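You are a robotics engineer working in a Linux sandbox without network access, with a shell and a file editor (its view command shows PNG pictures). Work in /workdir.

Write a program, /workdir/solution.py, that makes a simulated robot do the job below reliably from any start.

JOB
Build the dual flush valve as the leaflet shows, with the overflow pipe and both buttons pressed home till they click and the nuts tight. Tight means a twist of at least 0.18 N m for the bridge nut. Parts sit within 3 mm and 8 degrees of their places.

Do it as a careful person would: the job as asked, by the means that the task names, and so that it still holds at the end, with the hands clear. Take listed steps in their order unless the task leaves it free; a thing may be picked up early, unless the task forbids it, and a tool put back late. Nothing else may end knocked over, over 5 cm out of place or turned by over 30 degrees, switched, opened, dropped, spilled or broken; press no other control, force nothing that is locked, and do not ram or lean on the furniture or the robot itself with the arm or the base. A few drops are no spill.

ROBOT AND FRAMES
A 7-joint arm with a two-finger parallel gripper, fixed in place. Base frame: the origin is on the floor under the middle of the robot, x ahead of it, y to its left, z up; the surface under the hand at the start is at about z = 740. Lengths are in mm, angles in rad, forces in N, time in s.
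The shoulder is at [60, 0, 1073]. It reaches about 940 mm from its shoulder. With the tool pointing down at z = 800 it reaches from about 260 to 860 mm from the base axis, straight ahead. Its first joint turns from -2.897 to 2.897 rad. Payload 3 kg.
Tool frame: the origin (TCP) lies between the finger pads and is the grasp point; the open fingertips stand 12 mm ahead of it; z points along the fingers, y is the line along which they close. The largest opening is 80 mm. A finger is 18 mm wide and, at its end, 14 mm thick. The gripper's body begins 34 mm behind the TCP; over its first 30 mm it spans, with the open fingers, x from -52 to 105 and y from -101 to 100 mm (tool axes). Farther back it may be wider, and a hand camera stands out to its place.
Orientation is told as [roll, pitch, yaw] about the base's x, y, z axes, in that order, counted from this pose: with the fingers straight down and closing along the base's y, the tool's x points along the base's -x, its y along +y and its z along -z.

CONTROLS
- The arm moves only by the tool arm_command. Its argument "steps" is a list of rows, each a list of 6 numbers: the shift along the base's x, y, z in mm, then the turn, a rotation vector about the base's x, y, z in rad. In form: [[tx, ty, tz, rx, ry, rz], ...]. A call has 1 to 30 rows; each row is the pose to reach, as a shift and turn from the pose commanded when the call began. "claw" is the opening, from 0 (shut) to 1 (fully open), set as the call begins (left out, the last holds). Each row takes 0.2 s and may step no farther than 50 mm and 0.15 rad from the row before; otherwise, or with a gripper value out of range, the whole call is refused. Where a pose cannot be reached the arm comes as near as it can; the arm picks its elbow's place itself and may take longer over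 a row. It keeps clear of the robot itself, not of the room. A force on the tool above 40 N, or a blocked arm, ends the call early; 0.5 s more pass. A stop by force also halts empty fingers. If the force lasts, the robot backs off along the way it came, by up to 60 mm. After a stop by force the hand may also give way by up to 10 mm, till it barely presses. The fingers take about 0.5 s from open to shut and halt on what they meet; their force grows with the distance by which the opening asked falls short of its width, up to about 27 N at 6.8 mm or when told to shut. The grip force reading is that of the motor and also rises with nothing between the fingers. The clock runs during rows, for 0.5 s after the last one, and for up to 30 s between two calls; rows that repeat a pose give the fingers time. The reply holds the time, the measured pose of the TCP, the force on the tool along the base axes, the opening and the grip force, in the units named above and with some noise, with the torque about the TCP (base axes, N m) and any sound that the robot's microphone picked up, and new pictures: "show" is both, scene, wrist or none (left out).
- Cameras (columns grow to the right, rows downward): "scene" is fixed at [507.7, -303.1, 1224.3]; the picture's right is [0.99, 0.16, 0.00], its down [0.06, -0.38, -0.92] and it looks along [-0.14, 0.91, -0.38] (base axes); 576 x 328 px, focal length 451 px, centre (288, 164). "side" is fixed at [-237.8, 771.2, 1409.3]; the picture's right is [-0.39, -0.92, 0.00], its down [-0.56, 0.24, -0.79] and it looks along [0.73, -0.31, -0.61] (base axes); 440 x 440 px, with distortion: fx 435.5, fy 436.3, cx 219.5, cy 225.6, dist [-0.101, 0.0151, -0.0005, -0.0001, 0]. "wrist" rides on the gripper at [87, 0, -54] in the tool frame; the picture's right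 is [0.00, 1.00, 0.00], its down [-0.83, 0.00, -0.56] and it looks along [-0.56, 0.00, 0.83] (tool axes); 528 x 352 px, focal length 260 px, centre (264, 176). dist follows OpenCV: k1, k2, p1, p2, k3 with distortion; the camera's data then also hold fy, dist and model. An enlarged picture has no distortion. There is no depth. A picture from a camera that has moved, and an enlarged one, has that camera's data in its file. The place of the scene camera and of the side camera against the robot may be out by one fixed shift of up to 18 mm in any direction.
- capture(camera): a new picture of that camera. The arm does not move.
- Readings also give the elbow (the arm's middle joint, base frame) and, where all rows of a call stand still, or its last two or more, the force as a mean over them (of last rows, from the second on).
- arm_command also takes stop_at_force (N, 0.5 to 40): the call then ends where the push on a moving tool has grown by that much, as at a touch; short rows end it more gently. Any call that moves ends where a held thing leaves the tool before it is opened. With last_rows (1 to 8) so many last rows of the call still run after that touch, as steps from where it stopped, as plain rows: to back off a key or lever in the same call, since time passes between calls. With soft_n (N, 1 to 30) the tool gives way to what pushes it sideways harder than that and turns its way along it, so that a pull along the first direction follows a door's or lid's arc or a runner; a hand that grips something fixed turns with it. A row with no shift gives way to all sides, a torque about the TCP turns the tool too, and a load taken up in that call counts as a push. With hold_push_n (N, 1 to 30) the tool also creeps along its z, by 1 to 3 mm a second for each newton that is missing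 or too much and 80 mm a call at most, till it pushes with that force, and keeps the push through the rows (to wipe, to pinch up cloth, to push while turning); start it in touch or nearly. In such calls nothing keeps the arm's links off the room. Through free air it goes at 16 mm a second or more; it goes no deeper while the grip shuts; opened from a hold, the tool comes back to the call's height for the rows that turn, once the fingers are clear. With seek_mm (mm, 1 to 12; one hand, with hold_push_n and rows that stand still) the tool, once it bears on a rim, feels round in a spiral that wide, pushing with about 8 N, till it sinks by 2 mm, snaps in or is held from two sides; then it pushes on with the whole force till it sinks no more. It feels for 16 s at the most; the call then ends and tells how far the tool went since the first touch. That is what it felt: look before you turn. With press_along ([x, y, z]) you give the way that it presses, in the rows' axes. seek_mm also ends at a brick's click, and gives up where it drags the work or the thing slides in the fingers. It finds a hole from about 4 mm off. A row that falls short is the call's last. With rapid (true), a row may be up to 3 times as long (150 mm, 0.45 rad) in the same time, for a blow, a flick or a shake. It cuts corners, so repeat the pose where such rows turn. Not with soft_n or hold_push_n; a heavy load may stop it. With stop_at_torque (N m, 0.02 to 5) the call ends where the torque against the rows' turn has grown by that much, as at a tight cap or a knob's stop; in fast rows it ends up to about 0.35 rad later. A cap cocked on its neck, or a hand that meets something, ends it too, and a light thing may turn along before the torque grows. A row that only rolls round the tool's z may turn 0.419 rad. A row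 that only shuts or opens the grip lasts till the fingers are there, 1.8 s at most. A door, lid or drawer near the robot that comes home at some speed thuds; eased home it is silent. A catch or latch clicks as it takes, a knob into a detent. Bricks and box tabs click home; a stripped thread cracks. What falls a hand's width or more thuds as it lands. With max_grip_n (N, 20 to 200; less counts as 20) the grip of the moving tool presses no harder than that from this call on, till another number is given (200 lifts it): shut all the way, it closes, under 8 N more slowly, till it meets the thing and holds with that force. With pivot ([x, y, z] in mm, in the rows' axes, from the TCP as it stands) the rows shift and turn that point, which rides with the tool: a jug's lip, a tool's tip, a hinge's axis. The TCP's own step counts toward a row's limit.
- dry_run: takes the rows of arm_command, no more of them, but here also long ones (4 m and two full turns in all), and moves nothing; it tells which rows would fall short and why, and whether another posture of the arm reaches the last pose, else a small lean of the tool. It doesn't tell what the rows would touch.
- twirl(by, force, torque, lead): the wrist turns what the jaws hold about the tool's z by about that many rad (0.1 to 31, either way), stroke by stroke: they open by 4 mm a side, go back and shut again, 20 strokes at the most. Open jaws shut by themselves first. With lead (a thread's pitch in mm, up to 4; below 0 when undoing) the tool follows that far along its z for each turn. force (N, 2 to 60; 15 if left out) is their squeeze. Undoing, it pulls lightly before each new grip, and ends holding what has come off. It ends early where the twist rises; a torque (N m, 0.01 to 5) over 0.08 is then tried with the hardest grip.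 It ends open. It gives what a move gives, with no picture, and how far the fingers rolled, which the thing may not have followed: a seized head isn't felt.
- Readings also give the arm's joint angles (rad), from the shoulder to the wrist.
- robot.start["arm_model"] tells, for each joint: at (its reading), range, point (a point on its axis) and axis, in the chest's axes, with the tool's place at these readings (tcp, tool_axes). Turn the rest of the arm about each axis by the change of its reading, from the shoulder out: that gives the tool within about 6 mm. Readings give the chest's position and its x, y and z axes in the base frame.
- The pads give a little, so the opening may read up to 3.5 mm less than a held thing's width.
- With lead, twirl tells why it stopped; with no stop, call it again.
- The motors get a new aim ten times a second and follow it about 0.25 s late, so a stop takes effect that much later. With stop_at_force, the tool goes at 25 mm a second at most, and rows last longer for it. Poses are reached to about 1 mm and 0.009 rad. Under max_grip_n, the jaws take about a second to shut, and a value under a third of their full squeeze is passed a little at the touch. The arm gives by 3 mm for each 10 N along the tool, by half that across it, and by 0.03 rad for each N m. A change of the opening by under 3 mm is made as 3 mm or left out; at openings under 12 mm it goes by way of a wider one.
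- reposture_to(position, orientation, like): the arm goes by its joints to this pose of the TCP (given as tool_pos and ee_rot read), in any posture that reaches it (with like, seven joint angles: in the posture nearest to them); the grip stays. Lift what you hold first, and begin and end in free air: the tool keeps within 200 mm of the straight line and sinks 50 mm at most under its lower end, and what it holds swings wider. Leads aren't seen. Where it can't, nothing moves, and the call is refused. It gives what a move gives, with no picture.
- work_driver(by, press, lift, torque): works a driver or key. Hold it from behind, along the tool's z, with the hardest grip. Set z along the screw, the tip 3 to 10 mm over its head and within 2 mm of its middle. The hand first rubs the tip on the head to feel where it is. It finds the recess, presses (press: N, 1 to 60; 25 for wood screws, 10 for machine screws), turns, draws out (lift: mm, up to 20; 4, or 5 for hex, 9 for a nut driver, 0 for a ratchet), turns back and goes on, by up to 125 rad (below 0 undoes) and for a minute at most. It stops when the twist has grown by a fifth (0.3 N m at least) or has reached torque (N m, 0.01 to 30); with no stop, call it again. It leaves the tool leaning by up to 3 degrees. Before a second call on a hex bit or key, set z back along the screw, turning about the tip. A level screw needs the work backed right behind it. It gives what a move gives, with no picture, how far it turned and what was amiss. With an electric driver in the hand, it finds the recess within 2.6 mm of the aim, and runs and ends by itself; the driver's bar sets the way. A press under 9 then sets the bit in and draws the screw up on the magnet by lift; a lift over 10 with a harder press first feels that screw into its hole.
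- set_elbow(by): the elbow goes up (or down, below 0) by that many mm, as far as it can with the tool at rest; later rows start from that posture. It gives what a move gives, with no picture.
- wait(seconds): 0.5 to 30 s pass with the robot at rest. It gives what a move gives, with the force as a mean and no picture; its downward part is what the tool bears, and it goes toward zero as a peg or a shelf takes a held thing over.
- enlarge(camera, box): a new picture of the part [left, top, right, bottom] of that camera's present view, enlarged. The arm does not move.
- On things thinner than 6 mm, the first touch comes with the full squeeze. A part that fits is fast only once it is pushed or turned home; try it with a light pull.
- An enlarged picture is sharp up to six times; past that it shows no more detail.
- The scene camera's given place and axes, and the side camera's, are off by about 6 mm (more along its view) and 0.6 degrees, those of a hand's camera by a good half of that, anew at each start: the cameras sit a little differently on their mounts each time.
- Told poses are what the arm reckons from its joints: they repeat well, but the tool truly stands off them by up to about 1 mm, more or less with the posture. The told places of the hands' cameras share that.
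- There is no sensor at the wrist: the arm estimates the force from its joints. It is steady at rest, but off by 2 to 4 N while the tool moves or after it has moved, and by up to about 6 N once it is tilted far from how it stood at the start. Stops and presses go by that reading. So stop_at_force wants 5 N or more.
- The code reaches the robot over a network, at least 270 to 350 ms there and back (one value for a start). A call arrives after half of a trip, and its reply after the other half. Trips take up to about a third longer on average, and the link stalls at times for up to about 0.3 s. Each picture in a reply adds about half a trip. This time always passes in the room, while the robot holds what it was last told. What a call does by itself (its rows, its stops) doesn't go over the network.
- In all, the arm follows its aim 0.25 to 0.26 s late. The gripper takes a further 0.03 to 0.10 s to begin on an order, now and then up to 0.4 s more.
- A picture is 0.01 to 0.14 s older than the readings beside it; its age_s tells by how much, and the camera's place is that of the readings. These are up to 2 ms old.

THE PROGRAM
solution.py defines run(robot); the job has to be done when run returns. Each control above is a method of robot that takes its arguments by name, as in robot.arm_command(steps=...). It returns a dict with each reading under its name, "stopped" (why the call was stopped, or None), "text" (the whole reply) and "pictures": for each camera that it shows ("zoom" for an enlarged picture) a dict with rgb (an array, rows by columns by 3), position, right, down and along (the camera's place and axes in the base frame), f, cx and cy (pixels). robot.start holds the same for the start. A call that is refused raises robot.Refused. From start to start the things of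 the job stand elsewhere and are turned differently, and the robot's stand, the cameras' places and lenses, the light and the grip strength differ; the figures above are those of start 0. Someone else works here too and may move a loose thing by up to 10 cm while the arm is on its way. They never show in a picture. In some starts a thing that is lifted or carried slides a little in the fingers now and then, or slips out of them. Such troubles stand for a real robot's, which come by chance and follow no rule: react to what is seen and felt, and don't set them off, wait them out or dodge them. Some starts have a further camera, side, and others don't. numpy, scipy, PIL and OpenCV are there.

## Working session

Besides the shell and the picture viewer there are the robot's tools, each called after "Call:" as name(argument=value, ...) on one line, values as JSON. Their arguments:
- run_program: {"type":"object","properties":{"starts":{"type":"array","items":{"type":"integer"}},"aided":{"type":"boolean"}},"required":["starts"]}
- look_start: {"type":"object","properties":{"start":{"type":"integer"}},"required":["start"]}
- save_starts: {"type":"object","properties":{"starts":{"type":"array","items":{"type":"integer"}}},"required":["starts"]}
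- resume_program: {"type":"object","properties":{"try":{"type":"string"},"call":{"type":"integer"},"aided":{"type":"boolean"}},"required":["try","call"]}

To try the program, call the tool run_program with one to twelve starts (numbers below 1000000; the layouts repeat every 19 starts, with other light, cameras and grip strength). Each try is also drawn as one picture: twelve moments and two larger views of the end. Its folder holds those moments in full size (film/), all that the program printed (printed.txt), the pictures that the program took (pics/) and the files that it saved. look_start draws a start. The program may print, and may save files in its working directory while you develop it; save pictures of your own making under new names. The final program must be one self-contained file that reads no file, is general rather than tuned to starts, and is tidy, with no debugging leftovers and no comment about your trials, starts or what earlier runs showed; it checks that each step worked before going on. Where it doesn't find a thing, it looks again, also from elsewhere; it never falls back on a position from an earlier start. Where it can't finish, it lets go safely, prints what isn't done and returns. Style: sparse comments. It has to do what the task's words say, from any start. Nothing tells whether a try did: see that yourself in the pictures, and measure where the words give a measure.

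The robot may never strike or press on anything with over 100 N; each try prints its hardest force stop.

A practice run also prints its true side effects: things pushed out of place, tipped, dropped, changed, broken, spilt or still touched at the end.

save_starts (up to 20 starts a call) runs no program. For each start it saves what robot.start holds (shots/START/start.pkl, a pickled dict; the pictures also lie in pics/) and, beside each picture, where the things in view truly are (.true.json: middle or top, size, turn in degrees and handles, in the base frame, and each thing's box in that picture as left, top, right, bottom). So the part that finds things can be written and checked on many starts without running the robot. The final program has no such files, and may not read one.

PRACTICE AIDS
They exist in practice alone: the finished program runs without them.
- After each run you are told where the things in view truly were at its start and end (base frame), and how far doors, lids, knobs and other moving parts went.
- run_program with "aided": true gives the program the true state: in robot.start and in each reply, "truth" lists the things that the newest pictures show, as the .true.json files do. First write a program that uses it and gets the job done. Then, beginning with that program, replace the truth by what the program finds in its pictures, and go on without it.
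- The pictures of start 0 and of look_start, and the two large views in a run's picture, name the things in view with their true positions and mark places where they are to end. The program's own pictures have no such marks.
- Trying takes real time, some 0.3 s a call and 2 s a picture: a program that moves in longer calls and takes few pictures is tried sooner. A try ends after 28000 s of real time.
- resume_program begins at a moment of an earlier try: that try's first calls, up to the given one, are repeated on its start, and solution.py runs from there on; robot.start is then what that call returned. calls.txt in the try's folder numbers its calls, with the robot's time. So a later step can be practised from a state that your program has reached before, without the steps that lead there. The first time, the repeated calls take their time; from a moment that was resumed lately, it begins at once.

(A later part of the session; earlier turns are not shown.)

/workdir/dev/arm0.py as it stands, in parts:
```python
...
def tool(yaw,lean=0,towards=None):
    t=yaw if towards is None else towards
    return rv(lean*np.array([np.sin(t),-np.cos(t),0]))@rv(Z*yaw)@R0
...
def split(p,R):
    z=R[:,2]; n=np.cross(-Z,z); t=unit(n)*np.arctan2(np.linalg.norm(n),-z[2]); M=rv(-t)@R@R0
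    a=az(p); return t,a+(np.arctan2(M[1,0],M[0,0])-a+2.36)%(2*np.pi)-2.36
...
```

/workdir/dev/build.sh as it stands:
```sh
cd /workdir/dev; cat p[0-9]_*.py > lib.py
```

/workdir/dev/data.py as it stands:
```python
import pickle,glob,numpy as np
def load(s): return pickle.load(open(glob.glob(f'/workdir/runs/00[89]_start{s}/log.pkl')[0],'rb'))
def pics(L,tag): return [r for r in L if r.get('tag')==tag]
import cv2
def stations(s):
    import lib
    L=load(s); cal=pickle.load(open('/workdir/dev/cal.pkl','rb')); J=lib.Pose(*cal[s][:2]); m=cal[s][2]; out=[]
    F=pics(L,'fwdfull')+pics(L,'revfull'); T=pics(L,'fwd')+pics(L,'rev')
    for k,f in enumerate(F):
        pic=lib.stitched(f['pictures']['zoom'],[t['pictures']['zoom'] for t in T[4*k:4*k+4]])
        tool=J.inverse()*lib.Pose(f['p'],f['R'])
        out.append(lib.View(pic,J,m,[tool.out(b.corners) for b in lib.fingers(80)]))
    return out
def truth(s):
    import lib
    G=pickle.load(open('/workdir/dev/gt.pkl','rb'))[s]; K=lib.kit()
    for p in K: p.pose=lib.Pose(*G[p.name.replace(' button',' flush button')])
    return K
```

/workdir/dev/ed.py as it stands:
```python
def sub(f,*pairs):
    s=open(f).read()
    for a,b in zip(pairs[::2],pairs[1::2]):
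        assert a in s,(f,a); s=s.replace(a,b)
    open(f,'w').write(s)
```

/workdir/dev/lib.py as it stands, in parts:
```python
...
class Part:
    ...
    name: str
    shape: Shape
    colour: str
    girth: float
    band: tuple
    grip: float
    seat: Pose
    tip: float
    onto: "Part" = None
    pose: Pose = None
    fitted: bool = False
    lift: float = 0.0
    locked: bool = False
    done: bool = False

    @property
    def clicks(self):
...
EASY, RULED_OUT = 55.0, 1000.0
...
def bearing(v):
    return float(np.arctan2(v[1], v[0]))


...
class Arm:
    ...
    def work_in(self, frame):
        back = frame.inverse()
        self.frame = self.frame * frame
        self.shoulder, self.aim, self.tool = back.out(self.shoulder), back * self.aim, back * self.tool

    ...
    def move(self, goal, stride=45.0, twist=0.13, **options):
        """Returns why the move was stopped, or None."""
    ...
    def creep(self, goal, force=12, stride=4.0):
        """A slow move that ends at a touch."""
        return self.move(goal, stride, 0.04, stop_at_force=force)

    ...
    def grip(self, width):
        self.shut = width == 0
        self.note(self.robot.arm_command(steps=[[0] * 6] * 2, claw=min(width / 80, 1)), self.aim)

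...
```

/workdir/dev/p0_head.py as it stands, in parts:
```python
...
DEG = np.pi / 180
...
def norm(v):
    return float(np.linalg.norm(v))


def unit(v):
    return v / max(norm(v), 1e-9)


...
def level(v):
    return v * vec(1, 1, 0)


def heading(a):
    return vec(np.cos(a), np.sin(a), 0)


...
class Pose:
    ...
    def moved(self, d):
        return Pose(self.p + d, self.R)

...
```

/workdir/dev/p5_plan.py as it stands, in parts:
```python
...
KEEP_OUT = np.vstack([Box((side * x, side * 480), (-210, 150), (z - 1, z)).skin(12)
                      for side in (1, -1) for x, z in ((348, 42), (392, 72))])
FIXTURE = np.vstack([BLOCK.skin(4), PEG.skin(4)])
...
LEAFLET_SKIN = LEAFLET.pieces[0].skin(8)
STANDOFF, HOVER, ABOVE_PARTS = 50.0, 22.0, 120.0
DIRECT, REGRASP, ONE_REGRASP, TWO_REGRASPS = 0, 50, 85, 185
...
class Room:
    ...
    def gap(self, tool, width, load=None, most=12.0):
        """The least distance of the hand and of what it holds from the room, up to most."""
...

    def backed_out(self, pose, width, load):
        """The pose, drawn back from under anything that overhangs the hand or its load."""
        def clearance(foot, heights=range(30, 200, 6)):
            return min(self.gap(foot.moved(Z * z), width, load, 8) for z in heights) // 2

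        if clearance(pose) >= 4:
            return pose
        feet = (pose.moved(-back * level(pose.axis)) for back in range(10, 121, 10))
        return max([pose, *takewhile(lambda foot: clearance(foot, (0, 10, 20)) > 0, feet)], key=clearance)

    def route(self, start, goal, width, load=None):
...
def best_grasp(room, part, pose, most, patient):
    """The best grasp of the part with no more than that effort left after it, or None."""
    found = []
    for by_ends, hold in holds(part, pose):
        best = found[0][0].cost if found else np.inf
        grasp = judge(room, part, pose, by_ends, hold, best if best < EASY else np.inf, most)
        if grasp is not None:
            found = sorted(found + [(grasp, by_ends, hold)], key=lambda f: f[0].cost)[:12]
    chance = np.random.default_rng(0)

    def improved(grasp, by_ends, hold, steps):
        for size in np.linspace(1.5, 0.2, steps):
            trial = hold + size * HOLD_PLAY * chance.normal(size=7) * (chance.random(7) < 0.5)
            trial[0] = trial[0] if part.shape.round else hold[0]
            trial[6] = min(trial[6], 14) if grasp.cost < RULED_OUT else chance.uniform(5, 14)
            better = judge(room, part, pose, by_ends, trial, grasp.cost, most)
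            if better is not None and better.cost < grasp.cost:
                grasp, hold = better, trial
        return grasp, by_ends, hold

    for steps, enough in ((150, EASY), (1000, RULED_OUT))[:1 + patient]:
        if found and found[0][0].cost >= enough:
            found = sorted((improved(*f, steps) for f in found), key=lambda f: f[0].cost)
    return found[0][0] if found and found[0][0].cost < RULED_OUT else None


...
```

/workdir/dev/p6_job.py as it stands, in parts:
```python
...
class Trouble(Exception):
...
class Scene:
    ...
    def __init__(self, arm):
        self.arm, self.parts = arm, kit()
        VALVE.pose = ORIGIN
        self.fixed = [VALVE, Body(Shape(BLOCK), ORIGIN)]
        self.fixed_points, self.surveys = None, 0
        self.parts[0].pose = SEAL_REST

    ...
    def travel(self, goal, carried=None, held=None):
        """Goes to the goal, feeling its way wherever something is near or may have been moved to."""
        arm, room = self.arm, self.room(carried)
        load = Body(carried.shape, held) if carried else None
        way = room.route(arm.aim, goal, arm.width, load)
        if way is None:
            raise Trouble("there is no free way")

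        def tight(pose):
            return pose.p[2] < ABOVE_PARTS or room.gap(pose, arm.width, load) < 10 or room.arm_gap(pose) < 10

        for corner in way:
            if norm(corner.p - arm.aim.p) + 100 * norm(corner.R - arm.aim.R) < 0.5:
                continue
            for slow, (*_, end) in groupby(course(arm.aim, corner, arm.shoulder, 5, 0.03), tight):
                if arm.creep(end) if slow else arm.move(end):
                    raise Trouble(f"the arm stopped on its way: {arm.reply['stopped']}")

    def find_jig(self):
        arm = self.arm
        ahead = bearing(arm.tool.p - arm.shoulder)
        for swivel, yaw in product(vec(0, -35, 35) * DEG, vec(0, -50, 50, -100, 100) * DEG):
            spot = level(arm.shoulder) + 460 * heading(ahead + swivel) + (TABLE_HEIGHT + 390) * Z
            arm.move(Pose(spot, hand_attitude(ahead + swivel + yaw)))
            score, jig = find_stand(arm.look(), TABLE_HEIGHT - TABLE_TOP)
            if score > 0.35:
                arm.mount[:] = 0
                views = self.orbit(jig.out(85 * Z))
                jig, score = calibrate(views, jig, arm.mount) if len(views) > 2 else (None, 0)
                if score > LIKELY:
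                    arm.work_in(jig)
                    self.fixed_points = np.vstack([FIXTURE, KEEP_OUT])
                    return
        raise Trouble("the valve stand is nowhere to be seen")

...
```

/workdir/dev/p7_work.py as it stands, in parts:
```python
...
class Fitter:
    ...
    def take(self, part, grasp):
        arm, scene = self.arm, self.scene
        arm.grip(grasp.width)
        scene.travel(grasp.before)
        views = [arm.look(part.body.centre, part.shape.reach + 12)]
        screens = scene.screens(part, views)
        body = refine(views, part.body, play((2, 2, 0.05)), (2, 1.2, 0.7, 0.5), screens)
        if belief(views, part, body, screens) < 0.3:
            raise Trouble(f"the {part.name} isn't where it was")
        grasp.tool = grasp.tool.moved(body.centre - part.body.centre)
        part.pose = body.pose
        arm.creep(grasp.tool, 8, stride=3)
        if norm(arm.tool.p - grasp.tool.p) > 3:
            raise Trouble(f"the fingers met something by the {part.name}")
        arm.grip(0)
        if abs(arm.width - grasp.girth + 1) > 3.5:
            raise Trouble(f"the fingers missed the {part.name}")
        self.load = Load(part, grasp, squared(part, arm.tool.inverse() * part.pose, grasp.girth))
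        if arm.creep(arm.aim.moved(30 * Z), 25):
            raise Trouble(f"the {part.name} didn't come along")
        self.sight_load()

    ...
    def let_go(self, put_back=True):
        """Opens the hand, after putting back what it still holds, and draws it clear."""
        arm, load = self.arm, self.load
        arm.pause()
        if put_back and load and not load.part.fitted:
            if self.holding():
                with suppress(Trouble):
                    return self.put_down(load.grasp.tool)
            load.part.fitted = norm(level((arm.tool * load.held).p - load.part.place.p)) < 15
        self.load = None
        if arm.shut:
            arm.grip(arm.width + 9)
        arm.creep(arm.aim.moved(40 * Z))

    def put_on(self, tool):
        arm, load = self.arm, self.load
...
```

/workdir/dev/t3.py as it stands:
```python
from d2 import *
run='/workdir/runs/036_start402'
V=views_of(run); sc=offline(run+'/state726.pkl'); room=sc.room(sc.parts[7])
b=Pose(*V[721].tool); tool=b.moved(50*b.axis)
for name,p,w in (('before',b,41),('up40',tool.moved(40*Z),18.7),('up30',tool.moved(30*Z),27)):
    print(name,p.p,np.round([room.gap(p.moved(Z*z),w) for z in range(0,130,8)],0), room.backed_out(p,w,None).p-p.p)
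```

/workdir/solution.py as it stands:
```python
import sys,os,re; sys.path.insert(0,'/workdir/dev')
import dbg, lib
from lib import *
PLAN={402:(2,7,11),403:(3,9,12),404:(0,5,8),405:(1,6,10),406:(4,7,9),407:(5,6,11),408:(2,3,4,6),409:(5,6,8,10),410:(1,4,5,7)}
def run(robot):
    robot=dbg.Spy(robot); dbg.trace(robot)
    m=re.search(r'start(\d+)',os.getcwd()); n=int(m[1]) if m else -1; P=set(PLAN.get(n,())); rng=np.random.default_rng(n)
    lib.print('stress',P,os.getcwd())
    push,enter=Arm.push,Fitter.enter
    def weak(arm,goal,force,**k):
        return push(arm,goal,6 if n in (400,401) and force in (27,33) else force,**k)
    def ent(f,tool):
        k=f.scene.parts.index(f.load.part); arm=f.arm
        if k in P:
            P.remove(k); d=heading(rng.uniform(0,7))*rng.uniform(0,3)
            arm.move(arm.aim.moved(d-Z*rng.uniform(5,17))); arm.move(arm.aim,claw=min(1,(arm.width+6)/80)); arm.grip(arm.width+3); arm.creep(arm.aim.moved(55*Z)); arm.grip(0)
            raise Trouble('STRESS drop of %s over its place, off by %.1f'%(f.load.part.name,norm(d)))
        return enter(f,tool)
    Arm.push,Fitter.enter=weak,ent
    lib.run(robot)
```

```bash
cd /workdir/dev; grep -n "def unit" -A3 p0_head.py; python - <<'E'
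from ed import sub
sub('p5_plan.py','''    def backed_out(self, pose, width, load):
        """The pose, drawn back from under anything that overhangs the hand or its load."""
        def clearance(foot, heights=range(30, 200, 6)):
            return min(self.gap(foot.moved(Z * z), width, load, 8) for z in heights) // 2

        if clearance(pose) >= 4:
            return pose
        feet = (pose.moved(-back * level(pose.axis)) for back in range(10, 121, 10))
        return max([pose, *takewhile(lambda foot: clearance(foot, (0, 10, 20)) > 0, feet)], key=clearance)
''','''    def headroom(self, pose, width, load=None, heights=range(30, 200, 6)):
        """The least gap on the way straight up."""
        return min(self.gap(pose.moved(Z * z), width, load, 8) for z in heights)

    def backed_out(self, pose, width, load=None):
        """The pose, drawn aside from under anything that overhangs the hand or its load."""
        feet = [pose]
        if self.headroom(pose, width, load) > 5:
            return pose
        for way in bearing(pose.axis) + np.arange(0, 360, 30) * DEG:
            steps = (pose.moved(shift * heading(way)) for shift in range(8, 97, 8))
            feet += takewhile(lambda foot: self.headroom(foot, width, load, (0, 10, 20)) > 2, steps)
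        return max(feet, key=lambda foot: self.headroom(foot, width, load) - norm(foot.p - pose.p) / 12)

    def lets_through(self, grasp):
        """Whether the hand can come down to the grasp and rise from it."""
        ends = grasp.before, grasp.tool.moved(LIFT * Z)
        return all(self.headroom(self.backed_out(pose, grasp.width), grasp.width) > 2 for pose in ends)
''',"STANDOFF, HOVER, ABOVE_PARTS = 50.0, 22.0, 120.0","STANDOFF, LIFT, HOVER, ABOVE_PARTS = 50.0, 30.0, 22.0, 120.0",
'''    return found[0][0] if found and found[0][0].cost < RULED_OUT else None
''','''    return next((grasp for grasp, *_ in found if grasp.cost < RULED_OUT and room.lets_through(grasp)), None)
''')
sub('p6_job.py','''        self.fixed_points, self.surveys = None, 0
''','''        self.fixed_points, self.surveys = np.vstack([FIXTURE, KEEP_OUT]), 0
''','''                    arm.work_in(jig)
                    self.fixed_points = np.vstack([FIXTURE, KEEP_OUT])
                    return
''','''                    return arm.work_in(jig)
''','''                if arm.creep(end) if slow else arm.move(end):
                    raise Trouble(f"the arm stopped on its way: {arm.reply['stopped']}")
''','''                back = 6 * unit(arm.aim.p - end.p)
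                why = arm.creep(end) if slow else arm.move(end)
                if why:
                    arm.creep(arm.aim.moved(back))
                    raise Trouble(f"the arm stopped on its way ({why.split(';')[0]})")
''')
sub('p7_work.py','''        if arm.creep(arm.aim.moved(30 * Z), 25):''','''        if arm.creep(arm.aim.moved(LIFT * Z), 25):''',
'''            arm.grip(arm.width + 9)
        arm.creep(arm.aim.moved(40 * Z))
''','''            arm.grip(arm.width + 9)
        room, rise = self.scene.room(load and load.part), (arm.aim.moved(z * Z) for z in range(10, 41, 10))
        arm.creep([arm.aim, *takewhile(lambda pose: room.gap(pose, arm.width) > 0, rise)][-1])
''')
E
sh build.sh; python t3.py; cat g0.py par.sh; grep -n "def bearing" -r p*.py
```

```text
23:def unit(v):
24-    return v / max(norm(v), 1e-9)
25-
26-
before [-125.45   48.12   71.84] [ 3.  2.  1.  0. -0. -0.  4. 12. 12. 12. 12. 12. 12. 12. 12. 12. 12.] [1.04 7.93 0.  ]
up40 [-129.62   42.69   62.31] [-1. -2. -3. -3. -4. -5. -5.  2.  9. 12. 12. 12. 12. 12. 12. 12. 12.] [-6.13 14.78  0.  ]
up30 [-129.62   42.69   52.31] [ 7.  1. -1. -2. -3. -4. -4. -5. -0.  7. 12. 12. 12. 12. 12. 12. 12.] [-6.13 14.78  0.  ]
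from lib import *
from data import *
import time,sys
cal=pickle.load(open('cal.pkl','rb')); LF=pickle.load(open('leaf.pkl','rb'))
for s in map(int,sys.argv[1:]):
    K=truth(s); sh=Pose(*cal[s][:2]).into([60,0,1073]); leaf=Pose(*LF[s]).moved(3*Z); t0=time.time(); line=[]
    for p in K:
        room=Room(sh,FIXTURE,STAND_SKIN,KEEP_OUT[(KEEP_OUT[:,0]<0)|(KEEP_OUT[:,1]<45)],leaf.out(LEAFLET_SKIN),*[q.body.points for q in K if q is not p]); txt=p.name.split()[0][0]+p.name.split()[-1][:3]+':'; pose=p.pose
        if pose.axis[2]>.999 and p.shape is not SEAL: pose=Pose(vec(*pose.p[:2],0 if pose.p[2]>-4 else -9),pose.R)
        for n in range(4):
            g=plan(room,p,pose)
            if not g: txt+='FAIL'; break
            held=g.tool.inverse()*pose; sl=angle(held.axis,-Z)
            txt+='[l%.0f p%.0f g%.0f c%.0f%s]'%(angle(g.tool.axis,-Z)/DEG,sl/DEG,room.gap(g.tool,g.width),g.cost,' ax'*bool(g.girth!=p.girth)) if sl>.05 or g.cost>45 or txt[-1]!=':' else ''
            if fitting(room,p,held): break
            r=setting_down(room,p,held,g.girth)
            if not r: txt+='NOSET'; break
            tool,pose=r
            txt+='>(%.0f,%.0f l%.0f t%.0f)'%(*pose.p[:2],angle(tool.axis,-Z)/DEG,angle((tool*held).axis,Z)/DEG)
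        p.pose=p.place; p.fitted=True
        if txt[-1]!=':': line.append(txt)
    print('%2d'%s,'%2.0fs'%(time.time()-t0),*line,flush=True)
export OMP_NUM_THREADS=1 OPENBLAS_NUM_THREADS=1
(timeout 540 python3 $1 0 2 4 6 8 10 12 14 16 18 > /tmp/a.txt 2>&1 & timeout 540 python3 $1 1 3 5 7 9 11 13 15 17 > /tmp/b.txt 2>&1; wait); sort -n -s /tmp/a.txt /tmp/b.txt
p4_arm.py:14:def bearing(v):
```

```bash
cd /workdir/dev; sh par.sh g0.py | cut -c1-330
```

```text
 0 30s ltub:[l10 p10 g12 c42] rnut:[l10 p10 g5 c49] brod:[l20 p90 g5 c169 ax]>(197,-146 l0 t90)[l40 p50 g7 c47]
 1 44s ltub:[l24 p116 g3 c214]>(244,-38 l26 t90)[l40 p58 g8 c111]>(220,-70 l48 t10)[l0 p0 g12 c19] vbri:[l5 p5 g12 c40] brod:[l5 p5 g12 c22] sbut:[l28 p56 g12 c122]>(-240,-150 l24 t32)[l0 p0 g12 c20]
 2 24s ltub:[l10 p10 g12 c43] lnut:[l21 p72 g12 c121]>(-220,-150 l48 t24)[l0 p0 g12 c20] sbut:[l0 p0 g3 c45] lbut:[l14 p42 g5 c127]>(180,-130 l27 t15)[l0 p0 g12 c20]
 3  5s sflo:[l5 p5 g9 c35] lnut:[l10 p10 g10 c41]
 4 29s grod:[l5 p5 g10 c26] brod:[l11 p84 g5 c132]>(-196,-124 l6 t90)[l40 p50 g9 c44]
 5 56s sflo:[l13 p10 g12 c44] grod:[l9 p99 g8 c111]>(180,-138 l9 t90)[l39 p51 g6 c47]>(166,-134 l39 t90)[l40 p50 g12 c44] sbut:[l10 p10 g8 c44]
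 6 15s ltub:[l14 p14 g12 c52] lbut:[l8 p8 g6 c48]
 7  6s grod:[l5 p5 g12 c23] lbut:[l15 p15 g11 c55]
 8  5s rnut:[l10 p10 g10 c39] grod:[l5 p5 g7 c24]
 9 27s ltub:[l15 p15 g12 c54]>(280,10 l15 t0)[l0 p0 g12 c19] sflo:[l26 p0 g9 c51] rnut:[l0 p46 g12 c73]>(-220,-150 l46 t0)[l0 p0 g12 c20] grod:[l5 p5 g7 c26]
10  4s
11 29s vbri:[l35 p35 g5 c105]>(-140,-150 l35 t0)[l0 p0 g12 c21] rnut:[l21 p65 g4 c214]>(-140,-150 l45 t20)[l0 p0 g12 c19] lbut:[l5 p5 g8 c36]
12 32s brin:[l23 p0 g4 c61] lnut:[l3 p45 g12 c77]>(-160,-130 l45 t0)[l0 p0 g8 c19] brod:[l15 p15 g9 c27]
13  9s brin:[l22 p0 g12 c46] vbri:[l0 p0 g8 c47]
14  5s rnut:[l5 p5 g5 c36]
15 13s lnut:[l10 p10 g6 c50] rnut:[l0 p50 g12 c83]>(-200,-130 l45 t5)[l0 p0 g12 c20]
16  6s rnut:[l5 p15 g11 c41] grod:[l10 p10 g8 c26]
17  5s lnut:[l15 p5 g12 c38]
18  8s grod:[l15 p15 g6 c33] sbut:[l18 p15 g12 c54]
```

```bash
cd /workdir/dev; python - <<'E'
from ed import sub
s=open('p6_job.py').read()
if 'return arm.work_in(jig)' in s:
    sub('p6_job.py','''                    return arm.work_in(jig)
''','''                    arm.work_in(jig)
                    return
''')
E
sh build.sh; cp lib.py ../solution.py; cp lib.py ../solution_backup_v7.py
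cat p0_head.py; awk 'length>120' lib.py; python -m pyflakes lib.py 2>&1 | head; cd /tmp && python -c "
import importlib.util as u; s=u.spec_from_file_location('s','/workdir/solution.py'); import sys; m=u.module_from_spec(s); s.loader.exec_module(m); print('ok',m.run)"; wc -l /workdir/solution.py
```

```text
"""Builds the dual flush valve. Lengths are in mm, angles in rad, forces in N."""
from contextlib import suppress
from dataclasses import dataclass
from functools import cache
from itertools import groupby, product, takewhile

import cv2
import numpy as np
from scipy.spatial.transform import Rotation

X, Y, Z = np.eye(3)
DEG = np.pi / 180


def vec(*v):
    return np.array(v, float)


def norm(v):
    return float(np.linalg.norm(v))


def unit(v):
    return v / max(norm(v), 1e-9)


def turn(w):
    return cv2.Rodrigues(np.asarray(w, float))[0]


def turn_of(R):
    return Rotation.from_matrix(R).as_rotvec()


def angle(a, b):
    return float(np.arctan2(norm(np.cross(a, b)), a @ b))


def swing(a, b):
    """The shortest turn that takes direction a to direction b."""
    n = np.cross(a, b)
    if norm(n) < 1e-8:
        n = np.cross(a, X if abs(a[0]) < 0.9 else Y)
    return unit(n) * angle(a, b)


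def level(v):
    return v * vec(1, 1, 0)


def heading(a):
    return vec(np.cos(a), np.sin(a), 0)


def grid(half, step, e1=X, e2=Y):
    t = np.arange(-int(half / step), int(half / step) + 1) * step
    return (t[:, None, None] * e1 + t[None, :, None] * e2).reshape(-1, 3)


@dataclass
class Pose:
    p: np.ndarray
    R: np.ndarray

    def out(self, P):
        return np.asarray(P, float) @ self.R.T + self.p

    def into(self, P):
        return (np.asarray(P, float) - self.p) @ self.R

    def __mul__(self, other):
        return Pose(self.out(other.p), self.R @ other.R)

    def inverse(self):
        return Pose(-self.p @ self.R, self.R.T)

    def moved(self, d):
        return Pose(self.p + d, self.R)

    def turned(self, w, about):
        T = turn(w)
        return Pose(about + T @ (self.p - about), T @ self.R)

    @property
    def axis(self):
        return self.R[:, 2]


def at(x, y, z, yaw=0.0):
    return Pose(vec(x, y, z), turn(Z * yaw))


python3.13: No module named pyflakes
2103 /workdir/solution.py
Traceback (most recent call last):
  File "<string>", line 2, in <module>
    import importlib.util as u; s=u.spec_from_file_location('s','/workdir/solution.py'); import sys; m=u.module_from_spec(s); s.loader.exec_module(m); print('ok',m.run)
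                                                                                                                              ~~~~~~~~~~~~~~~~~~~~^^^
  File "<frozen importlib._bootstrap_external>", line 1023, in exec_module
  File "<frozen importlib._bootstrap>", line 488, in _call_with_frames_removed
  File "/workdir/solution.py", line 327, in <module>
    @dataclass(eq=False)
     ~~~~~~~~~^^^^^^^^^^
    return _process_class(cls, init, repr, eq, order, unsafe_hash,
                          frozen, match_args, kw_only, slots,
                          weakref_slot)
    and _is_type(type, cls, dataclasses, dataclasses.KW_ONLY,
        ~~~~~~~~^^^^^^^^^^^^^^^^^^^^^^^^^^^^^^^^^^^^^^^^^^^^^
                 _is_kw_only))):
                 ^^^^^^^^^^^^
    ns = sys.modules.get(cls.__module__).__dict__
         ^^^^^^^^^^^^^^^^^^^^^^^^^^^^^^^^^^^^^^^^
AttributeError: 'NoneType' object has no attribute '__dict__'. Did you mean: '__dir__'?
```

```bash
cd /workdir/dev; python - <<'E'
from ed import sub
sub('p1_shapes.py','''    onto: "Part" = None''','''    onto: object = None''')
E
sh build.sh; cp lib.py ../solution.py; cp lib.py ../solution_backup_v7.py; cd /tmp && python -c "
import importlib.util as u; s=u.spec_from_file_location('s','/workdir/solution.py'); m=u.module_from_spec(s); s.loader.exec_module(m); print('ok',m.run)
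for g in ({}, {'__name__':'solution'}): exec(compile(open('/workdir/solution.py').read(),'solution.py','exec'),g); print('ok',g['run'])
import runpy; print(runpy.run_path('/workdir/solution.py')['run'])
"
python - <<'E'
import ast,builtins
src=open('/workdir/solution.py').read(); t=ast.parse(src)
defined={n.id for n in ast.walk(t) if isinstance(n,ast.Name) and isinstance(n.ctx,ast.Store)}|{n.name for n in ast.walk(t) if isinstance(n,(ast.FunctionDef,ast.ClassDef))}|{a.arg for n in ast.walk(t) if isinstance(n,ast.arguments) for a in n.args+n.kwonlyargs+[x for x in (n.vararg,n.kwarg) if x]}|{a.asname or a.name for n in ast.walk(t) if isinstance(n,(ast.Import,ast.ImportFrom)) for a in n.names}|{n.name for n in ast.walk(t) if isinstance(n,ast.ExceptHandler)}
used={n.id for n in ast.walk(t) if isinstance(n,ast.Name) and isinstance(n.ctx,ast.Load)}|{n.attr for n in ast.walk(t) if isinstance(n,ast.Attribute)}
print('undefined',{n.id for n in ast.walk(t) if isinstance(n,ast.Name) and isinstance(n.ctx,ast.Load)}-defined-set(dir(builtins)))
print('unused',defined-used)
E
```

```text
ok <function run at 0x7fcc694e6a20>
ok <function run at 0x7fcc6955dbc0>
ok <function run at 0x7fcc69557f60>
<function run at 0x7fcc69426f20>
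undefined set()
unused {'_', '__mul__', 'run'}
```

Call:
run_program(starts=[209,210,211,212,213,214,215,216,217])

```text
start 209: the program ran to its end; ended at 1650 s after 820 calls; force stops 0; side effects: none; picture: runs/037_start209/film.png
truly, at the start (base frame, mm): flush seal middle [402.0, 699.0, 761.0], turned -45.0 degrees; lift tube middle [356.0, 759.0, 789.0], turned -45.0 degrees; ballast ring middle [289.0, 626.0, 754.0], turned 140.0 degrees; large float middle [202.0, 603.0, 762.0], turned -135.0 degrees; small float middle [302.0, 712.0, 759.0], turned 77.0 degrees; valve bridge middle [494.0, 330.0, 755.0], turned -77.0 degrees; green push rod middle [633.0, 421.0, 777.0], turned -177.0 degrees; blue push rod middle [739.0, 500.0, 748.0], turned 65.0 degrees; overflow pipe middle [260.0, 748.0, 801.0], turned -45.0 degrees; bridge nut middle [569.0, 505.0, 756.0], turned -126.0 degrees; small flush button middle [353.0, 576.0, 756.0], turned -78.0 degrees; bridge nut middle [646.0, 338.0, 756.0], turned 24.0 degrees; large flush button middle [486.0, 454.0, 756.0], turned -136.0 degrees; flush valve board middle [441.0, 540.0, 758.0], turned -45.0 degrees
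truly, at the end (base frame, mm): flush seal middle [479.0, 579.0, 781.0], turned -142.0 degrees; lift tube middle [479.0, 579.0, 824.0], turned 11.0 degrees; ballast ring middle [479.0, 578.0, 794.0], turned 140.0 degrees; large float middle [479.0, 579.0, 813.0], turned -146.0 degrees; small float middle [479.0, 579.0, 836.0], turned -109.0 degrees; valve bridge middle [480.0, 579.0, 890.0], turned -45.0 degrees; green push rod middle [469.0, 591.0, 898.0], turned -146.0 degrees; blue push rod middle [492.0, 567.0, 898.0], turned 159.0 degrees; overflow pipe middle [516.0, 615.0, 818.0], turned -102.0 degrees; bridge nut middle [519.0, 539.0, 903.0], turned 126.0 degrees; small flush button middle [469.0, 591.0, 925.0], turned -42.0 degrees; bridge nut middle [440.0, 618.0, 903.0], turned 31.0 degrees; large flush button middle [492.0, 567.0, 925.0], turned -118.0 degrees; flush valve stand middle [488.0, 587.0, 831.0], turned -45.0 degrees; flush valve board middle [441.0, 540.0, 758.0], turned -45.0 degrees; flush valve leaflet middle [690.0, 734.0, 873.0], turned -50.0 degrees
The valve is built.

start 210: the program ran to its end; ended at 731 s after 374 calls; force stops 0; side effects: none; picture: runs/037_start210/film.png
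truly, at the start (base frame, mm): flush seal middle [190.0, 699.0, 761.0], turned -45.0 degrees; lift tube middle [201.0, 848.0, 756.0], turned 130.0 degrees; ballast ring middle [104.0, 650.0, 754.0], turned -76.0 degrees; large float middle [120.0, 479.0, 762.0], turned 74.0 degrees; small float middle [-9.0, 568.0, 757.0], turned -157.0 degrees; valve bridge middle [281.0, 322.0, 755.0], turned 126.0 degrees; green push rod middle [478.0, 363.0, 777.0], turned 139.0 degrees; blue push rod middle [209.0, 764.0, 768.0], turned -52.0 degrees; overflow pipe middle [48.0, 748.0, 801.0], turned -45.0 degrees; bridge nut middle [275.0, 452.0, 756.0], turned 158.0 degrees; small flush button middle [436.0, 551.0, 751.0], turned -35.0 degrees; bridge nut middle [61.0, 519.0, 756.0], turned -120.0 degrees; large flush button middle [514.0, 412.0, 756.0], turned -131.0 degrees; flush valve board middle [228.0, 540.0, 758.0], turned -45.0 degrees; flush valve stand middle [276.0, 587.0, 831.0], turned -45.0 degrees
truly, at the end (base frame, mm): flush seal middle [268.0, 579.0, 781.0], turned 33.0 degrees; lift tube middle [268.0, 579.0, 824.0], turned -43.0 degrees; ballast ring middle [93.0, 603.0, 754.0], turned -70.0 degrees; large float middle [120.0, 479.0, 762.0], turned 74.0 degrees; small float middle [-9.0, 568.0, 757.0], turned -157.0 degrees; valve bridge middle [282.0, 323.0, 755.0], turned 126.0 degrees; green push rod middle [478.0, 364.0, 777.0], turned 139.0 degrees; blue push rod middle [209.0, 764.0, 768.0], turned -52.0 degrees; overflow pipe middle [48.0, 748.0, 801.0], turned -45.0 degrees; bridge nut middle [275.0, 452.0, 756.0], turned 158.0 degrees; small flush button middle [436.0, 551.0, 751.0], turned -35.0 degrees; bridge nut middle [61.0, 519.0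, 756.0], turned -120.0 degrees; large flush button middle [514.0, 412.0, 756.0], turned -131.0 degrees; flush valve board middle [228.0, 540.0, 758.0], turned -45.0 degrees; flush valve stand middle [276.0, 587.0, 831.0], turned -45.0 degrees; small red t-shirt middle [-82.0, 888.0, 774.0], its own corners (two of the hem, then the upper outer ends) [[-52.0, 873.0, 753.0], [-65.0, 896.0, 745.0], [-63.0, 990.0, 745.0], [-134.0, 798.0, 746.0]], the middle of its top edge [-125.0, 907.0, 746.0], 21% lying open
Setback: the arm stopped on its way (stopped in row 6: the arm was blocked (arm near the robot's body)).
Setback: the arm stopped on its way (stopped in row 1: the arm was blocked (arm near the robot's body)).
Setback: the arm stopped on its way (stopped in row 1: the arm was blocked (arm near the robot's body)).
Setback: the arm stopped on its way (stopped in row 1: the arm was blocked (arm near the robot's body)).
Setback: the arm stopped on its way (stopped in row 1: the arm was blocked (arm near the robot's body)).
Setback: the arm stopped on its way (stopped in row 1: the arm was blocked (arm near the robot's body)).
Setback: the arm stopped on its way (stopped in row 1: the arm was blocked (arm near the robot's body)).
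Setback: the arm stopped on its way (stopped in row 1: the arm was blocked (arm near the robot's body)).
Stopped: the arm stopped on its way (stopped in row 1: the arm was blocked (arm near the robot's body)).
Not in place: ballast ring, large float, small float, overflow pipe, valve bridge, left bridge nut, right bridge nut, green push rod, blue push rod, small button, large button.

start 211: the program ran to its end; ended at 2105 s after 992 calls; force stops 0; side effects: none; picture: runs/037_start211/film.png
truly, at the start (base frame, mm): flush seal middle [437.0, 663.0, 761.0], turned -45.0 degrees; lift tube middle [395.0, 751.0, 789.0], turned -110.0 degrees; ballast ring middle [570.0, 378.0, 754.0], turned 96.0 degrees; large float middle [234.0, 614.0, 762.0], turned 106.0 degrees; small float middle [359.0, 621.0, 759.0], turned -45.0 degrees; valve bridge middle [460.0, 342.0, 755.0], turned -51.0 degrees; green push rod middle [636.0, 332.0, 777.0], turned -16.0 degrees; blue push rod middle [474.0, 449.0, 777.0], turned 153.0 degrees; overflow pipe middle [296.0, 713.0, 801.0], turned -45.0 degrees; bridge nut middle [369.0, 513.0, 756.0], turned -4.0 degrees; small flush button middle [631.0, 484.0, 756.0], turned 145.0 degrees; bridge nut middle [509.0, 251.0, 754.0], turned -50.0 degrees; large flush button middle [658.0, 529.0, 754.0], turned -28.0 degrees; flush valve board middle [476.0, 504.0, 758.0], turned -45.0 degrees
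truly, at the end (base frame, mm): flush seal middle [515.0, 542.0, 781.0], turned -33.0 degrees; lift tube middle [514.0, 542.0, 824.0], turned -69.0 degrees; ballast ring middle [514.0, 541.0, 794.0], turned 97.0 degrees; large float middle [515.0, 541.0, 813.0], turned 114.0 degrees; small float middle [515.0, 541.0, 836.0], turned -53.0 degrees; valve bridge middle [515.0, 543.0, 890.0], turned -45.0 degrees; green push rod middle [503.0, 556.0, 898.0], turned 12.0 degrees; blue push rod middle [527.0, 531.0, 898.0], turned 172.0 degrees; overflow pipe middle [551.0, 580.0, 818.0], turned -88.0 degrees; bridge nut middle [474.0, 582.0, 903.0], turned -15.0 degrees; small flush button middle [503.0, 556.0, 925.0], turned 104.0 degrees; bridge nut middle [554.0, 503.0, 903.0], turned 88.0 degrees; large flush button middle [527.0, 531.0, 925.0], turned 66.0 degrees; flush valve stand middle [523.0, 551.0, 831.0], turned -45.0 degrees; flush valve board middle [476.0, 504.0, 758.0], turned -45.0 degrees; flush valve leaflet middle [674.0, 742.0, 873.0], turned -51.0 degrees
Setback: the arm stopped on its way (stopped in row 26: the held thing left the tool).
The valve is built.

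start 212: the program ran to its end; ended at 1699 s after 853 calls; force stops 1, the hardest at 43 N; side effects: none; picture: runs/037_start212/film.png
truly, at the start (base frame, mm): flush seal middle [472.0, 628.0, 761.0], turned -45.0 degrees; lift tube middle [535.0, 385.0, 789.0], turned 50.0 degrees; ballast ring middle [307.0, 499.0, 754.0], turned 170.0 degrees; large float middle [329.0, 573.0, 762.0], turned 51.0 degrees; small float middle [418.0, 713.0, 759.0], turned 32.0 degrees; valve bridge middle [590.0, 276.0, 755.0], turned 138.0 degrees; green push rod middle [386.0, 417.0, 777.0], turned -101.0 degrees; blue push rod middle [663.0, 284.0, 777.0], turned -169.0 degrees; overflow pipe middle [331.0, 677.0, 801.0], turned -45.0 degrees; bridge nut middle [746.0, 422.0, 756.0], turned -178.0 degrees; small flush button middle [342.0, 447.0, 756.0], turned 72.0 degrees; bridge nut middle [407.0, 511.0, 756.0], turned 115.0 degrees; large flush button middle [745.0, 337.0, 756.0], turned 169.0 degrees
truly, at the end (base frame, mm): flush seal middle [551.0, 508.0, 781.0], turned -36.0 degrees; lift tube middle [551.0, 507.0, 824.0], turned 75.0 degrees; ballast ring middle [551.0, 508.0, 794.0], turned 170.0 degrees; large float middle [551.0, 508.0, 813.0], turned 57.0 degrees; small float middle [551.0, 508.0, 836.0], turned 105.0 degrees; valve bridge middle [551.0, 508.0, 890.0], turned 135.0 degrees; green push rod middle [539.0, 520.0, 898.0], turned -96.0 degrees; blue push rod middle [563.0, 497.0, 898.0], turned -134.0 degrees; overflow pipe middle [587.0, 544.0, 818.0], turned -97.0 degrees; bridge nut middle [590.0, 468.0, 903.0], turned -106.0 degrees; small flush button middle [539.0, 520.0, 925.0], turned 84.0 degrees;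 bridge nut middle [511.0, 548.0, 903.0], turned -169.0 degrees; large flush button middle [563.0, 497.0, 925.0], turned -174.0 degrees; flush valve stand middle [559.0, 516.0, 831.0], turned -45.0 degrees; flush valve board middle [511.0, 469.0, 758.0], turned -45.0 degrees; flush valve leaflet middle [689.0, 744.0, 873.0], turned -39.0 degrees
Setback: the fingers met something by the small float.
The valve is built.

start 213: the program ran to its end; ended at 1685 s after 834 calls; force stops 0; side effects: none; picture: runs/037_start213/film.png
truly, at the start (base frame, mm): flush seal middle [437.0, 593.0, 761.0], turned -45.0 degrees; lift tube middle [299.0, 414.0, 789.0], turned 130.0 degrees; ballast ring middle [389.0, 669.0, 754.0], turned 160.0 degrees; large float middle [250.0, 540.0, 762.0], turned -45.0 degrees; small float middle [405.0, 422.0, 759.0], turned 33.0 degrees; valve bridge middle [530.0, 252.0, 755.0], turned 127.0 degrees; green push rod middle [596.0, 373.0, 777.0], turned -3.0 degrees; blue push rod middle [680.0, 467.0, 749.0], turned 131.0 degrees; overflow pipe middle [296.0, 642.0, 801.0], turned -45.0 degrees; bridge nut middle [577.0, 146.0, 756.0], turned -129.0 degrees; small flush button middle [641.0, 220.0, 756.0], turned 14.0 degrees; bridge nut middle [470.0, 399.0, 756.0], turned -137.0 degrees; large flush button middle [686.0, 245.0, 756.0], turned 28.0 degrees; flush valve board middle [476.0, 433.0, 758.0], turned -45.0 degrees; flush valve stand middle [523.0, 481.0, 831.0], turned -45.0 degrees
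truly, at the end (base frame, mm): flush seal middle [515.0, 473.0, 781.0], turned -36.0 degrees; lift tube middle [515.0, 473.0, 824.0], turned 144.0 degrees; ballast ring middle [515.0, 472.0, 794.0], turned -165.0 degrees; large float middle [514.0, 472.0, 813.0], turned -34.0 degrees; small float middle [515.0, 472.0, 836.0], turned 56.0 degrees; valve bridge middle [515.0, 472.0, 890.0], turned 135.0 degrees; green push rod middle [503.0, 485.0, 898.0], turned -39.0 degrees; blue push rod middle [527.0, 461.0, 898.0], turned 169.0 degrees; overflow pipe middle [552.0, 509.0, 818.0], turned -87.0 degrees; bridge nut middle [555.0, 433.0, 903.0], turned -28.0 degrees; small flush button middle [503.0, 485.0, 925.0], turned 123.0 degrees; bridge nut middle [475.0, 512.0, 903.0], turned -69.0 degrees; large flush button middle [527.0, 461.0, 925.0], turned 154.0 degrees; flush valve stand middle [523.0, 481.0, 831.0], turned -45.0 degrees; flush valve board middle [476.0, 433.0, 758.0], turned -45.0 degrees; flush valve leaflet middle [630.0, 676.0, 873.0], turned -43.0 degrees
The valve is built.

start 214: the program ran to its end; ended at 1897 s after 958 calls; force stops 0; side effects: none; picture: runs/037_start214/film.png
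truly, at the start (base frame, mm): flush seal middle [472.0, 557.0, 761.0], turned -45.0 degrees; lift tube middle [396.0, 591.0, 789.0], turned -171.0 degrees; ballast ring middle [267.0, 480.0, 754.0], turned 148.0 degrees; large float middle [393.0, 321.0, 762.0], turned -104.0 degrees; small float middle [321.0, 382.0, 757.0], turned -88.0 degrees; valve bridge middle [578.0, 197.0, 755.0], turned -45.0 degrees; green push rod middle [542.0, 623.0, 748.0], turned 142.0 degrees; blue push rod middle [745.0, 216.0, 777.0], turned -168.0 degrees; overflow pipe middle [331.0, 607.0, 801.0], turned -45.0 degrees; bridge nut middle [585.0, 281.0, 756.0], turned -45.0 degrees; small flush button middle [448.0, 493.0, 756.0], turned 106.0 degrees; bridge nut middle [644.0, 330.0, 756.0], turned -120.0 degrees; large flush button middle [769.0, 265.0, 756.0], turned -126.0 degrees; flush valve board middle [511.0, 398.0, 758.0], turned -45.0 degrees; flush valve stand middle [559.0, 445.0, 831.0], turned -45.0 degrees
truly, at the end (base frame, mm): flush seal middle [550.0, 438.0, 781.0], turned -178.0 degrees; lift tube middle [550.0, 437.0, 824.0], turned 163.0 degrees; ballast ring middle [551.0, 437.0, 794.0], turned 155.0 degrees; large float middle [550.0, 437.0, 813.0], turned -72.0 degrees; small float middle [550.0, 437.0, 836.0], turned -162.0 degrees; valve bridge middle [550.0, 437.0, 890.0], turned -45.0 degrees; green push rod middle [538.0, 450.0, 898.0], turned 172.0 degrees; blue push rod middle [562.0, 426.0, 898.0], turned -78.0 degrees; overflow pipe middle [586.0, 474.0, 818.0], turned -86.0 degrees; bridge nut middle [510.0, 476.0, 903.0], turned -61.0 degrees; small flush button middle [538.0, 450.0, 925.0], turned 71.0 degrees; bridge nut middle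 [590.0, 398.0, 903.0], turned 23.0 degrees; large flush button middle [562.0, 426.0, 925.0], turned -92.0 degrees; flush valve stand middle [558.0, 446.0, 831.0], turned -45.0 degrees; flush valve board middle [511.0, 398.0, 758.0], turned -45.0 degrees; flush valve leaflet middle [698.0, 655.0, 873.0], turned -58.0 degrees
Setback: the ballast ring isn't where it was.
The valve is built.

start 215: the program ran to its end; ended at 1673 s after 863 calls; force stops 0; side effects: none; picture: runs/037_start215/film.png
truly, at the start (base frame, mm): flush seal middle [402.0, 699.0, 761.0], turned -45.0 degrees; lift tube middle [367.0, 779.0, 789.0], turned -91.0 degrees; ballast ring middle [374.0, 544.0, 754.0], turned 113.0 degrees; large float middle [193.0, 602.0, 762.0], turned -166.0 degrees; small float middle [293.0, 666.0, 759.0], turned 30.0 degrees; valve bridge middle [453.0, 370.0, 755.0], turned 131.0 degrees; green push rod middle [504.0, 285.0, 777.0], turned 140.0 degrees; blue push rod middle [347.0, 436.0, 777.0], turned 49.0 degrees; overflow pipe middle [260.0, 748.0, 801.0], turned -45.0 degrees; bridge nut middle [711.0, 384.0, 756.0], turned -159.0 degrees; small flush button middle [605.0, 337.0, 756.0], turned 159.0 degrees; bridge nut middle [669.0, 419.0, 756.0], turned -116.0 degrees; large flush button middle [603.0, 457.0, 756.0], turned 50.0 degrees
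truly, at the end (base frame, mm): flush seal middle [480.0, 579.0, 781.0], turned -147.0 degrees; lift tube middle [480.0, 578.0, 824.0], turned -6.0 degrees; ballast ring middle [480.0, 577.0, 794.0], turned 151.0 degrees; large float middle [481.0, 578.0, 813.0], turned -177.0 degrees; small float middle [480.0, 578.0, 836.0], turned 42.0 degrees; valve bridge middle [479.0, 579.0, 890.0], turned -45.0 degrees; green push rod middle [467.0, 591.0, 898.0], turned 164.0 degrees; blue push rod middle [492.0, 567.0, 898.0], turned 55.0 degrees; overflow pipe middle [516.0, 615.0, 818.0], turned -100.0 degrees; bridge nut middle [440.0, 618.0, 903.0], turned -114.0 degrees; small flush button middle [467.0, 591.0, 925.0], turned -93.0 degrees; bridge nut middle [519.0, 539.0, 903.0], turned -130.0 degrees; large flush button middle [492.0, 567.0, 925.0], turned 64.0 degrees; flush valve stand middle [488.0, 587.0, 831.0], turned -45.0 degrees; flush valve board middle [441.0, 540.0, 758.0], turned -45.0 degrees; flush valve leaflet middle [643.0, 756.0, 873.0], turned -54.0 degrees
Setback: the large button isn't where it was.
The valve is built.

start 216: the program ran to its end; ended at 1535 s after 777 calls; force stops 0; side effects: none; picture: runs/037_start216/film.png
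truly, at the start (base frame, mm): flush seal middle [728.0, 160.0, 761.0], turned -90.0 degrees; lift tube middle [718.0, 244.0, 789.0], turned 83.0 degrees; ballast ring middle [517.0, 203.0, 754.0], turned 135.0 degrees; large float middle [560.0, 70.0, 762.0], turned -133.0 degrees; small float middle [636.0, 145.0, 759.0], turned 104.0 degrees; valve bridge middle [548.0, -170.0, 755.0], turned -90.0 degrees; green push rod middle [497.0, -81.0, 768.0], turned -176.0 degrees; blue push rod middle [627.0, -95.0, 777.0], turned -73.0 degrees; overflow pipe middle [663.0, 295.0, 801.0], turned -90.0 degrees; bridge nut middle [665.0, -294.0, 756.0], turned 101.0 degrees; small flush button middle [602.0, -168.0, 756.0], turned -70.0 degrees; bridge nut middle [662.0, -172.0, 756.0], turned -113.0 degrees; large flush button middle [496.0, -249.0, 753.0], turned 126.0 degrees; flush valve board middle [643.0, 20.0, 758.0], turned -90.0 degrees; flush valve stand middle [710.0, 20.0, 831.0], turned -90.0 degrees; flush valve leaflet middle [916.0, 8.0, 873.0], turned -89.0 degrees
truly, at the end (base frame, mm): flush seal middle [699.0, 20.0, 781.0], turned 167.0 degrees; lift tube middle [699.0, 21.0, 824.0], turned 120.0 degrees; ballast ring middle [699.0, 21.0, 794.0], turned 134.0 degrees; large float middle [698.0, 21.0, 813.0], turned -122.0 degrees; small float middle [699.0, 21.0, 836.0], turned 73.0 degrees; valve bridge middle [699.0, 20.0, 890.0], turned -90.0 degrees; green push rod middle [699.0, 38.0, 898.0], turned -146.0 degrees; blue push rod middle [700.0, 3.0, 898.0], turned -44.0 degrees; overflow pipe middle [750.0, 20.0, 818.0], turned -132.0 degrees; bridge nut middle [698.0, -36.0, 903.0], turned -83.0 degrees; small flush button middle [699.0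, 38.0, 925.0], turned -34.0 degrees; bridge nut middle [698.0, 76.0, 903.0], turned -23.0 degrees; large flush button middle [700.0, 3.0, 925.0], turned -17.0 degrees; flush valve stand middle [710.0, 20.0, 831.0], turned -90.0 degrees; flush valve board middle [643.0, 20.0, 758.0], turned -90.0 degrees; flush valve leaflet middle [916.0, 8.0, 873.0], turned -89.0 degrees
The valve is built.

start 217: the program ran to its end; ended at 1603 s after 783 calls; force stops 0; side effects: none; picture: runs/037_start217/film.png
truly, at the start (base frame, mm): flush seal middle [331.0, 628.0, 761.0], turned -45.0 degrees; lift tube middle [252.0, 693.0, 789.0], turned 158.0 degrees; ballast ring middle [257.0, 500.0, 754.0], turned 138.0 degrees; large float middle [190.0, 583.0, 762.0], turned -69.0 degrees; small float middle [238.0, 429.0, 759.0], turned -155.0 degrees; valve bridge middle [388.0, 333.0, 755.0], turned -48.0 degrees; green push rod middle [557.0, 453.0, 777.0], turned -28.0 degrees; blue push rod middle [629.0, 293.0, 777.0], turned -34.0 degrees; overflow pipe middle [190.0, 677.0, 801.0], turned -45.0 degrees; bridge nut middle [298.0, 558.0, 756.0], turned 77.0 degrees; small flush button middle [399.0, 399.0, 756.0], turned -153.0 degrees; bridge nut middle [511.0, 271.0, 756.0], turned 137.0 degrees; large flush button middle [453.0, 363.0, 756.0], turned -9.0 degrees; flush valve board middle [370.0, 469.0, 758.0], turned -45.0 degrees; flush valve stand middle [417.0, 516.0, 831.0], turned -45.0 degrees
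truly, at the end (base frame, mm): flush seal middle [408.0, 507.0, 781.0], turned -36.0 degrees; lift tube middle [408.0, 508.0, 824.0], turned -158.0 degrees; ballast ring middle [408.0, 508.0, 794.0], turned 127.0 degrees; large float middle [408.0, 508.0, 813.0], turned -80.0 degrees; small float middle [407.0, 508.0, 836.0], turned -155.0 degrees; valve bridge middle [409.0, 508.0, 890.0], turned -45.0 degrees; green push rod middle [397.0, 520.0, 898.0], turned 8.0 degrees; blue push rod middle [421.0, 495.0, 898.0], turned 75.0 degrees; overflow pipe middle [445.0, 545.0, 818.0], turned -100.0 degrees; bridge nut middle [368.0, 547.0, 903.0], turned 72.0 degrees; small flush button middle [397.0, 520.0, 925.0], turned -135.0 degrees; bridge nut middle [448.0, 468.0, 903.0], turned 164.0 degrees; large flush button middle [421.0, 495.0, 925.0], turned 22.0 degrees; flush valve stand middle [417.0, 516.0, 831.0], turned -45.0 degrees; flush valve board middle [370.0, 469.0, 758.0], turned -45.0 degrees; flush valve leaflet middle [629.0, 626.0, 873.0], turned -42.0 degrees
The valve is built.
```

```bash
cd /workdir; ls runs/037_start210 runs/037_start210/film; ls runs/037_start210/pics | tail -12; tail -60 runs/037_start210/calls.txt | cut -c1-220 | paste - - - 
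```

```text
runs/037_start210:
calls.txt
film
film.png
pics
printed.txt
solution.py

runs/037_start210/film:
00_0s.png
01_31s.png
02_57s.png
03_101s.png
04_141s.png
05_188s.png
06_240s.png
07_296s.png
08_374s.png
09_487s.png
10_607s.png
11_731s.png
335_zoom.json
335_zoom.png
339_zoom.json
339_zoom.png
354_zoom.json
354_zoom.png
357_zoom.json
357_zoom.png
375_zoom.json
375_zoom.png
378_zoom.json
378_zoom.png
315 606.9 s enlarge	316 638.3 s arm_command	317 641.2 s arm_command
318 642.3 s arm_command	319 646.2 s arm_command	320 647.2 s arm_command
321 651.4 s arm_command	322 653.0 s arm_command	323 654.5 s arm_command
324 655.9 s arm_command	325 657.3 s arm_command	326 660.8 s arm_command
327 664.5 s arm_command	328 665.6 s arm_command	329 667.0 s arm_command
330 668.0 s arm_command	331 669.0 s arm_command	332 669.3 s enlarge
333 672.4 s arm_command	334 673.4 s arm_command	335 673.7 s enlarge
336 679.8 s arm_command	337 685.3 s arm_command	338 686.5 s arm_command
339 688.5 s arm_command	340 689.5 s arm_command	341 691.3 s wait
342 692.3 s arm_command	343 693.3 s arm_command	344 694.3 s arm_command
345 696.1 s wait	346 697.1 s arm_command	347 698.1 s arm_command
348 699.1 s arm_command	349 700.9 s wait	350 701.9 s arm_command
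351 703.0 s arm_command	352 704.0 s arm_command	353 705.8 s wait
354 706.8 s arm_command	355 707.8 s arm_command	356 708.8 s arm_command
357 710.7 s wait	358 711.7 s arm_command	359 712.7 s arm_command
360 713.7 s arm_command	361 715.5 s wait	362 716.5 s arm_command
363 717.5 s arm_command	364 718.5 s arm_command	365 720.4 s wait
366 721.4 s arm_command	367 722.5 s arm_command	368 723.5 s arm_command
369 725.3 s wait	370 726.4 s arm_command	371 727.4 s arm_command
372 728.4 s arm_command	373 730.2 s wait	374 731.2 s arm_command
```

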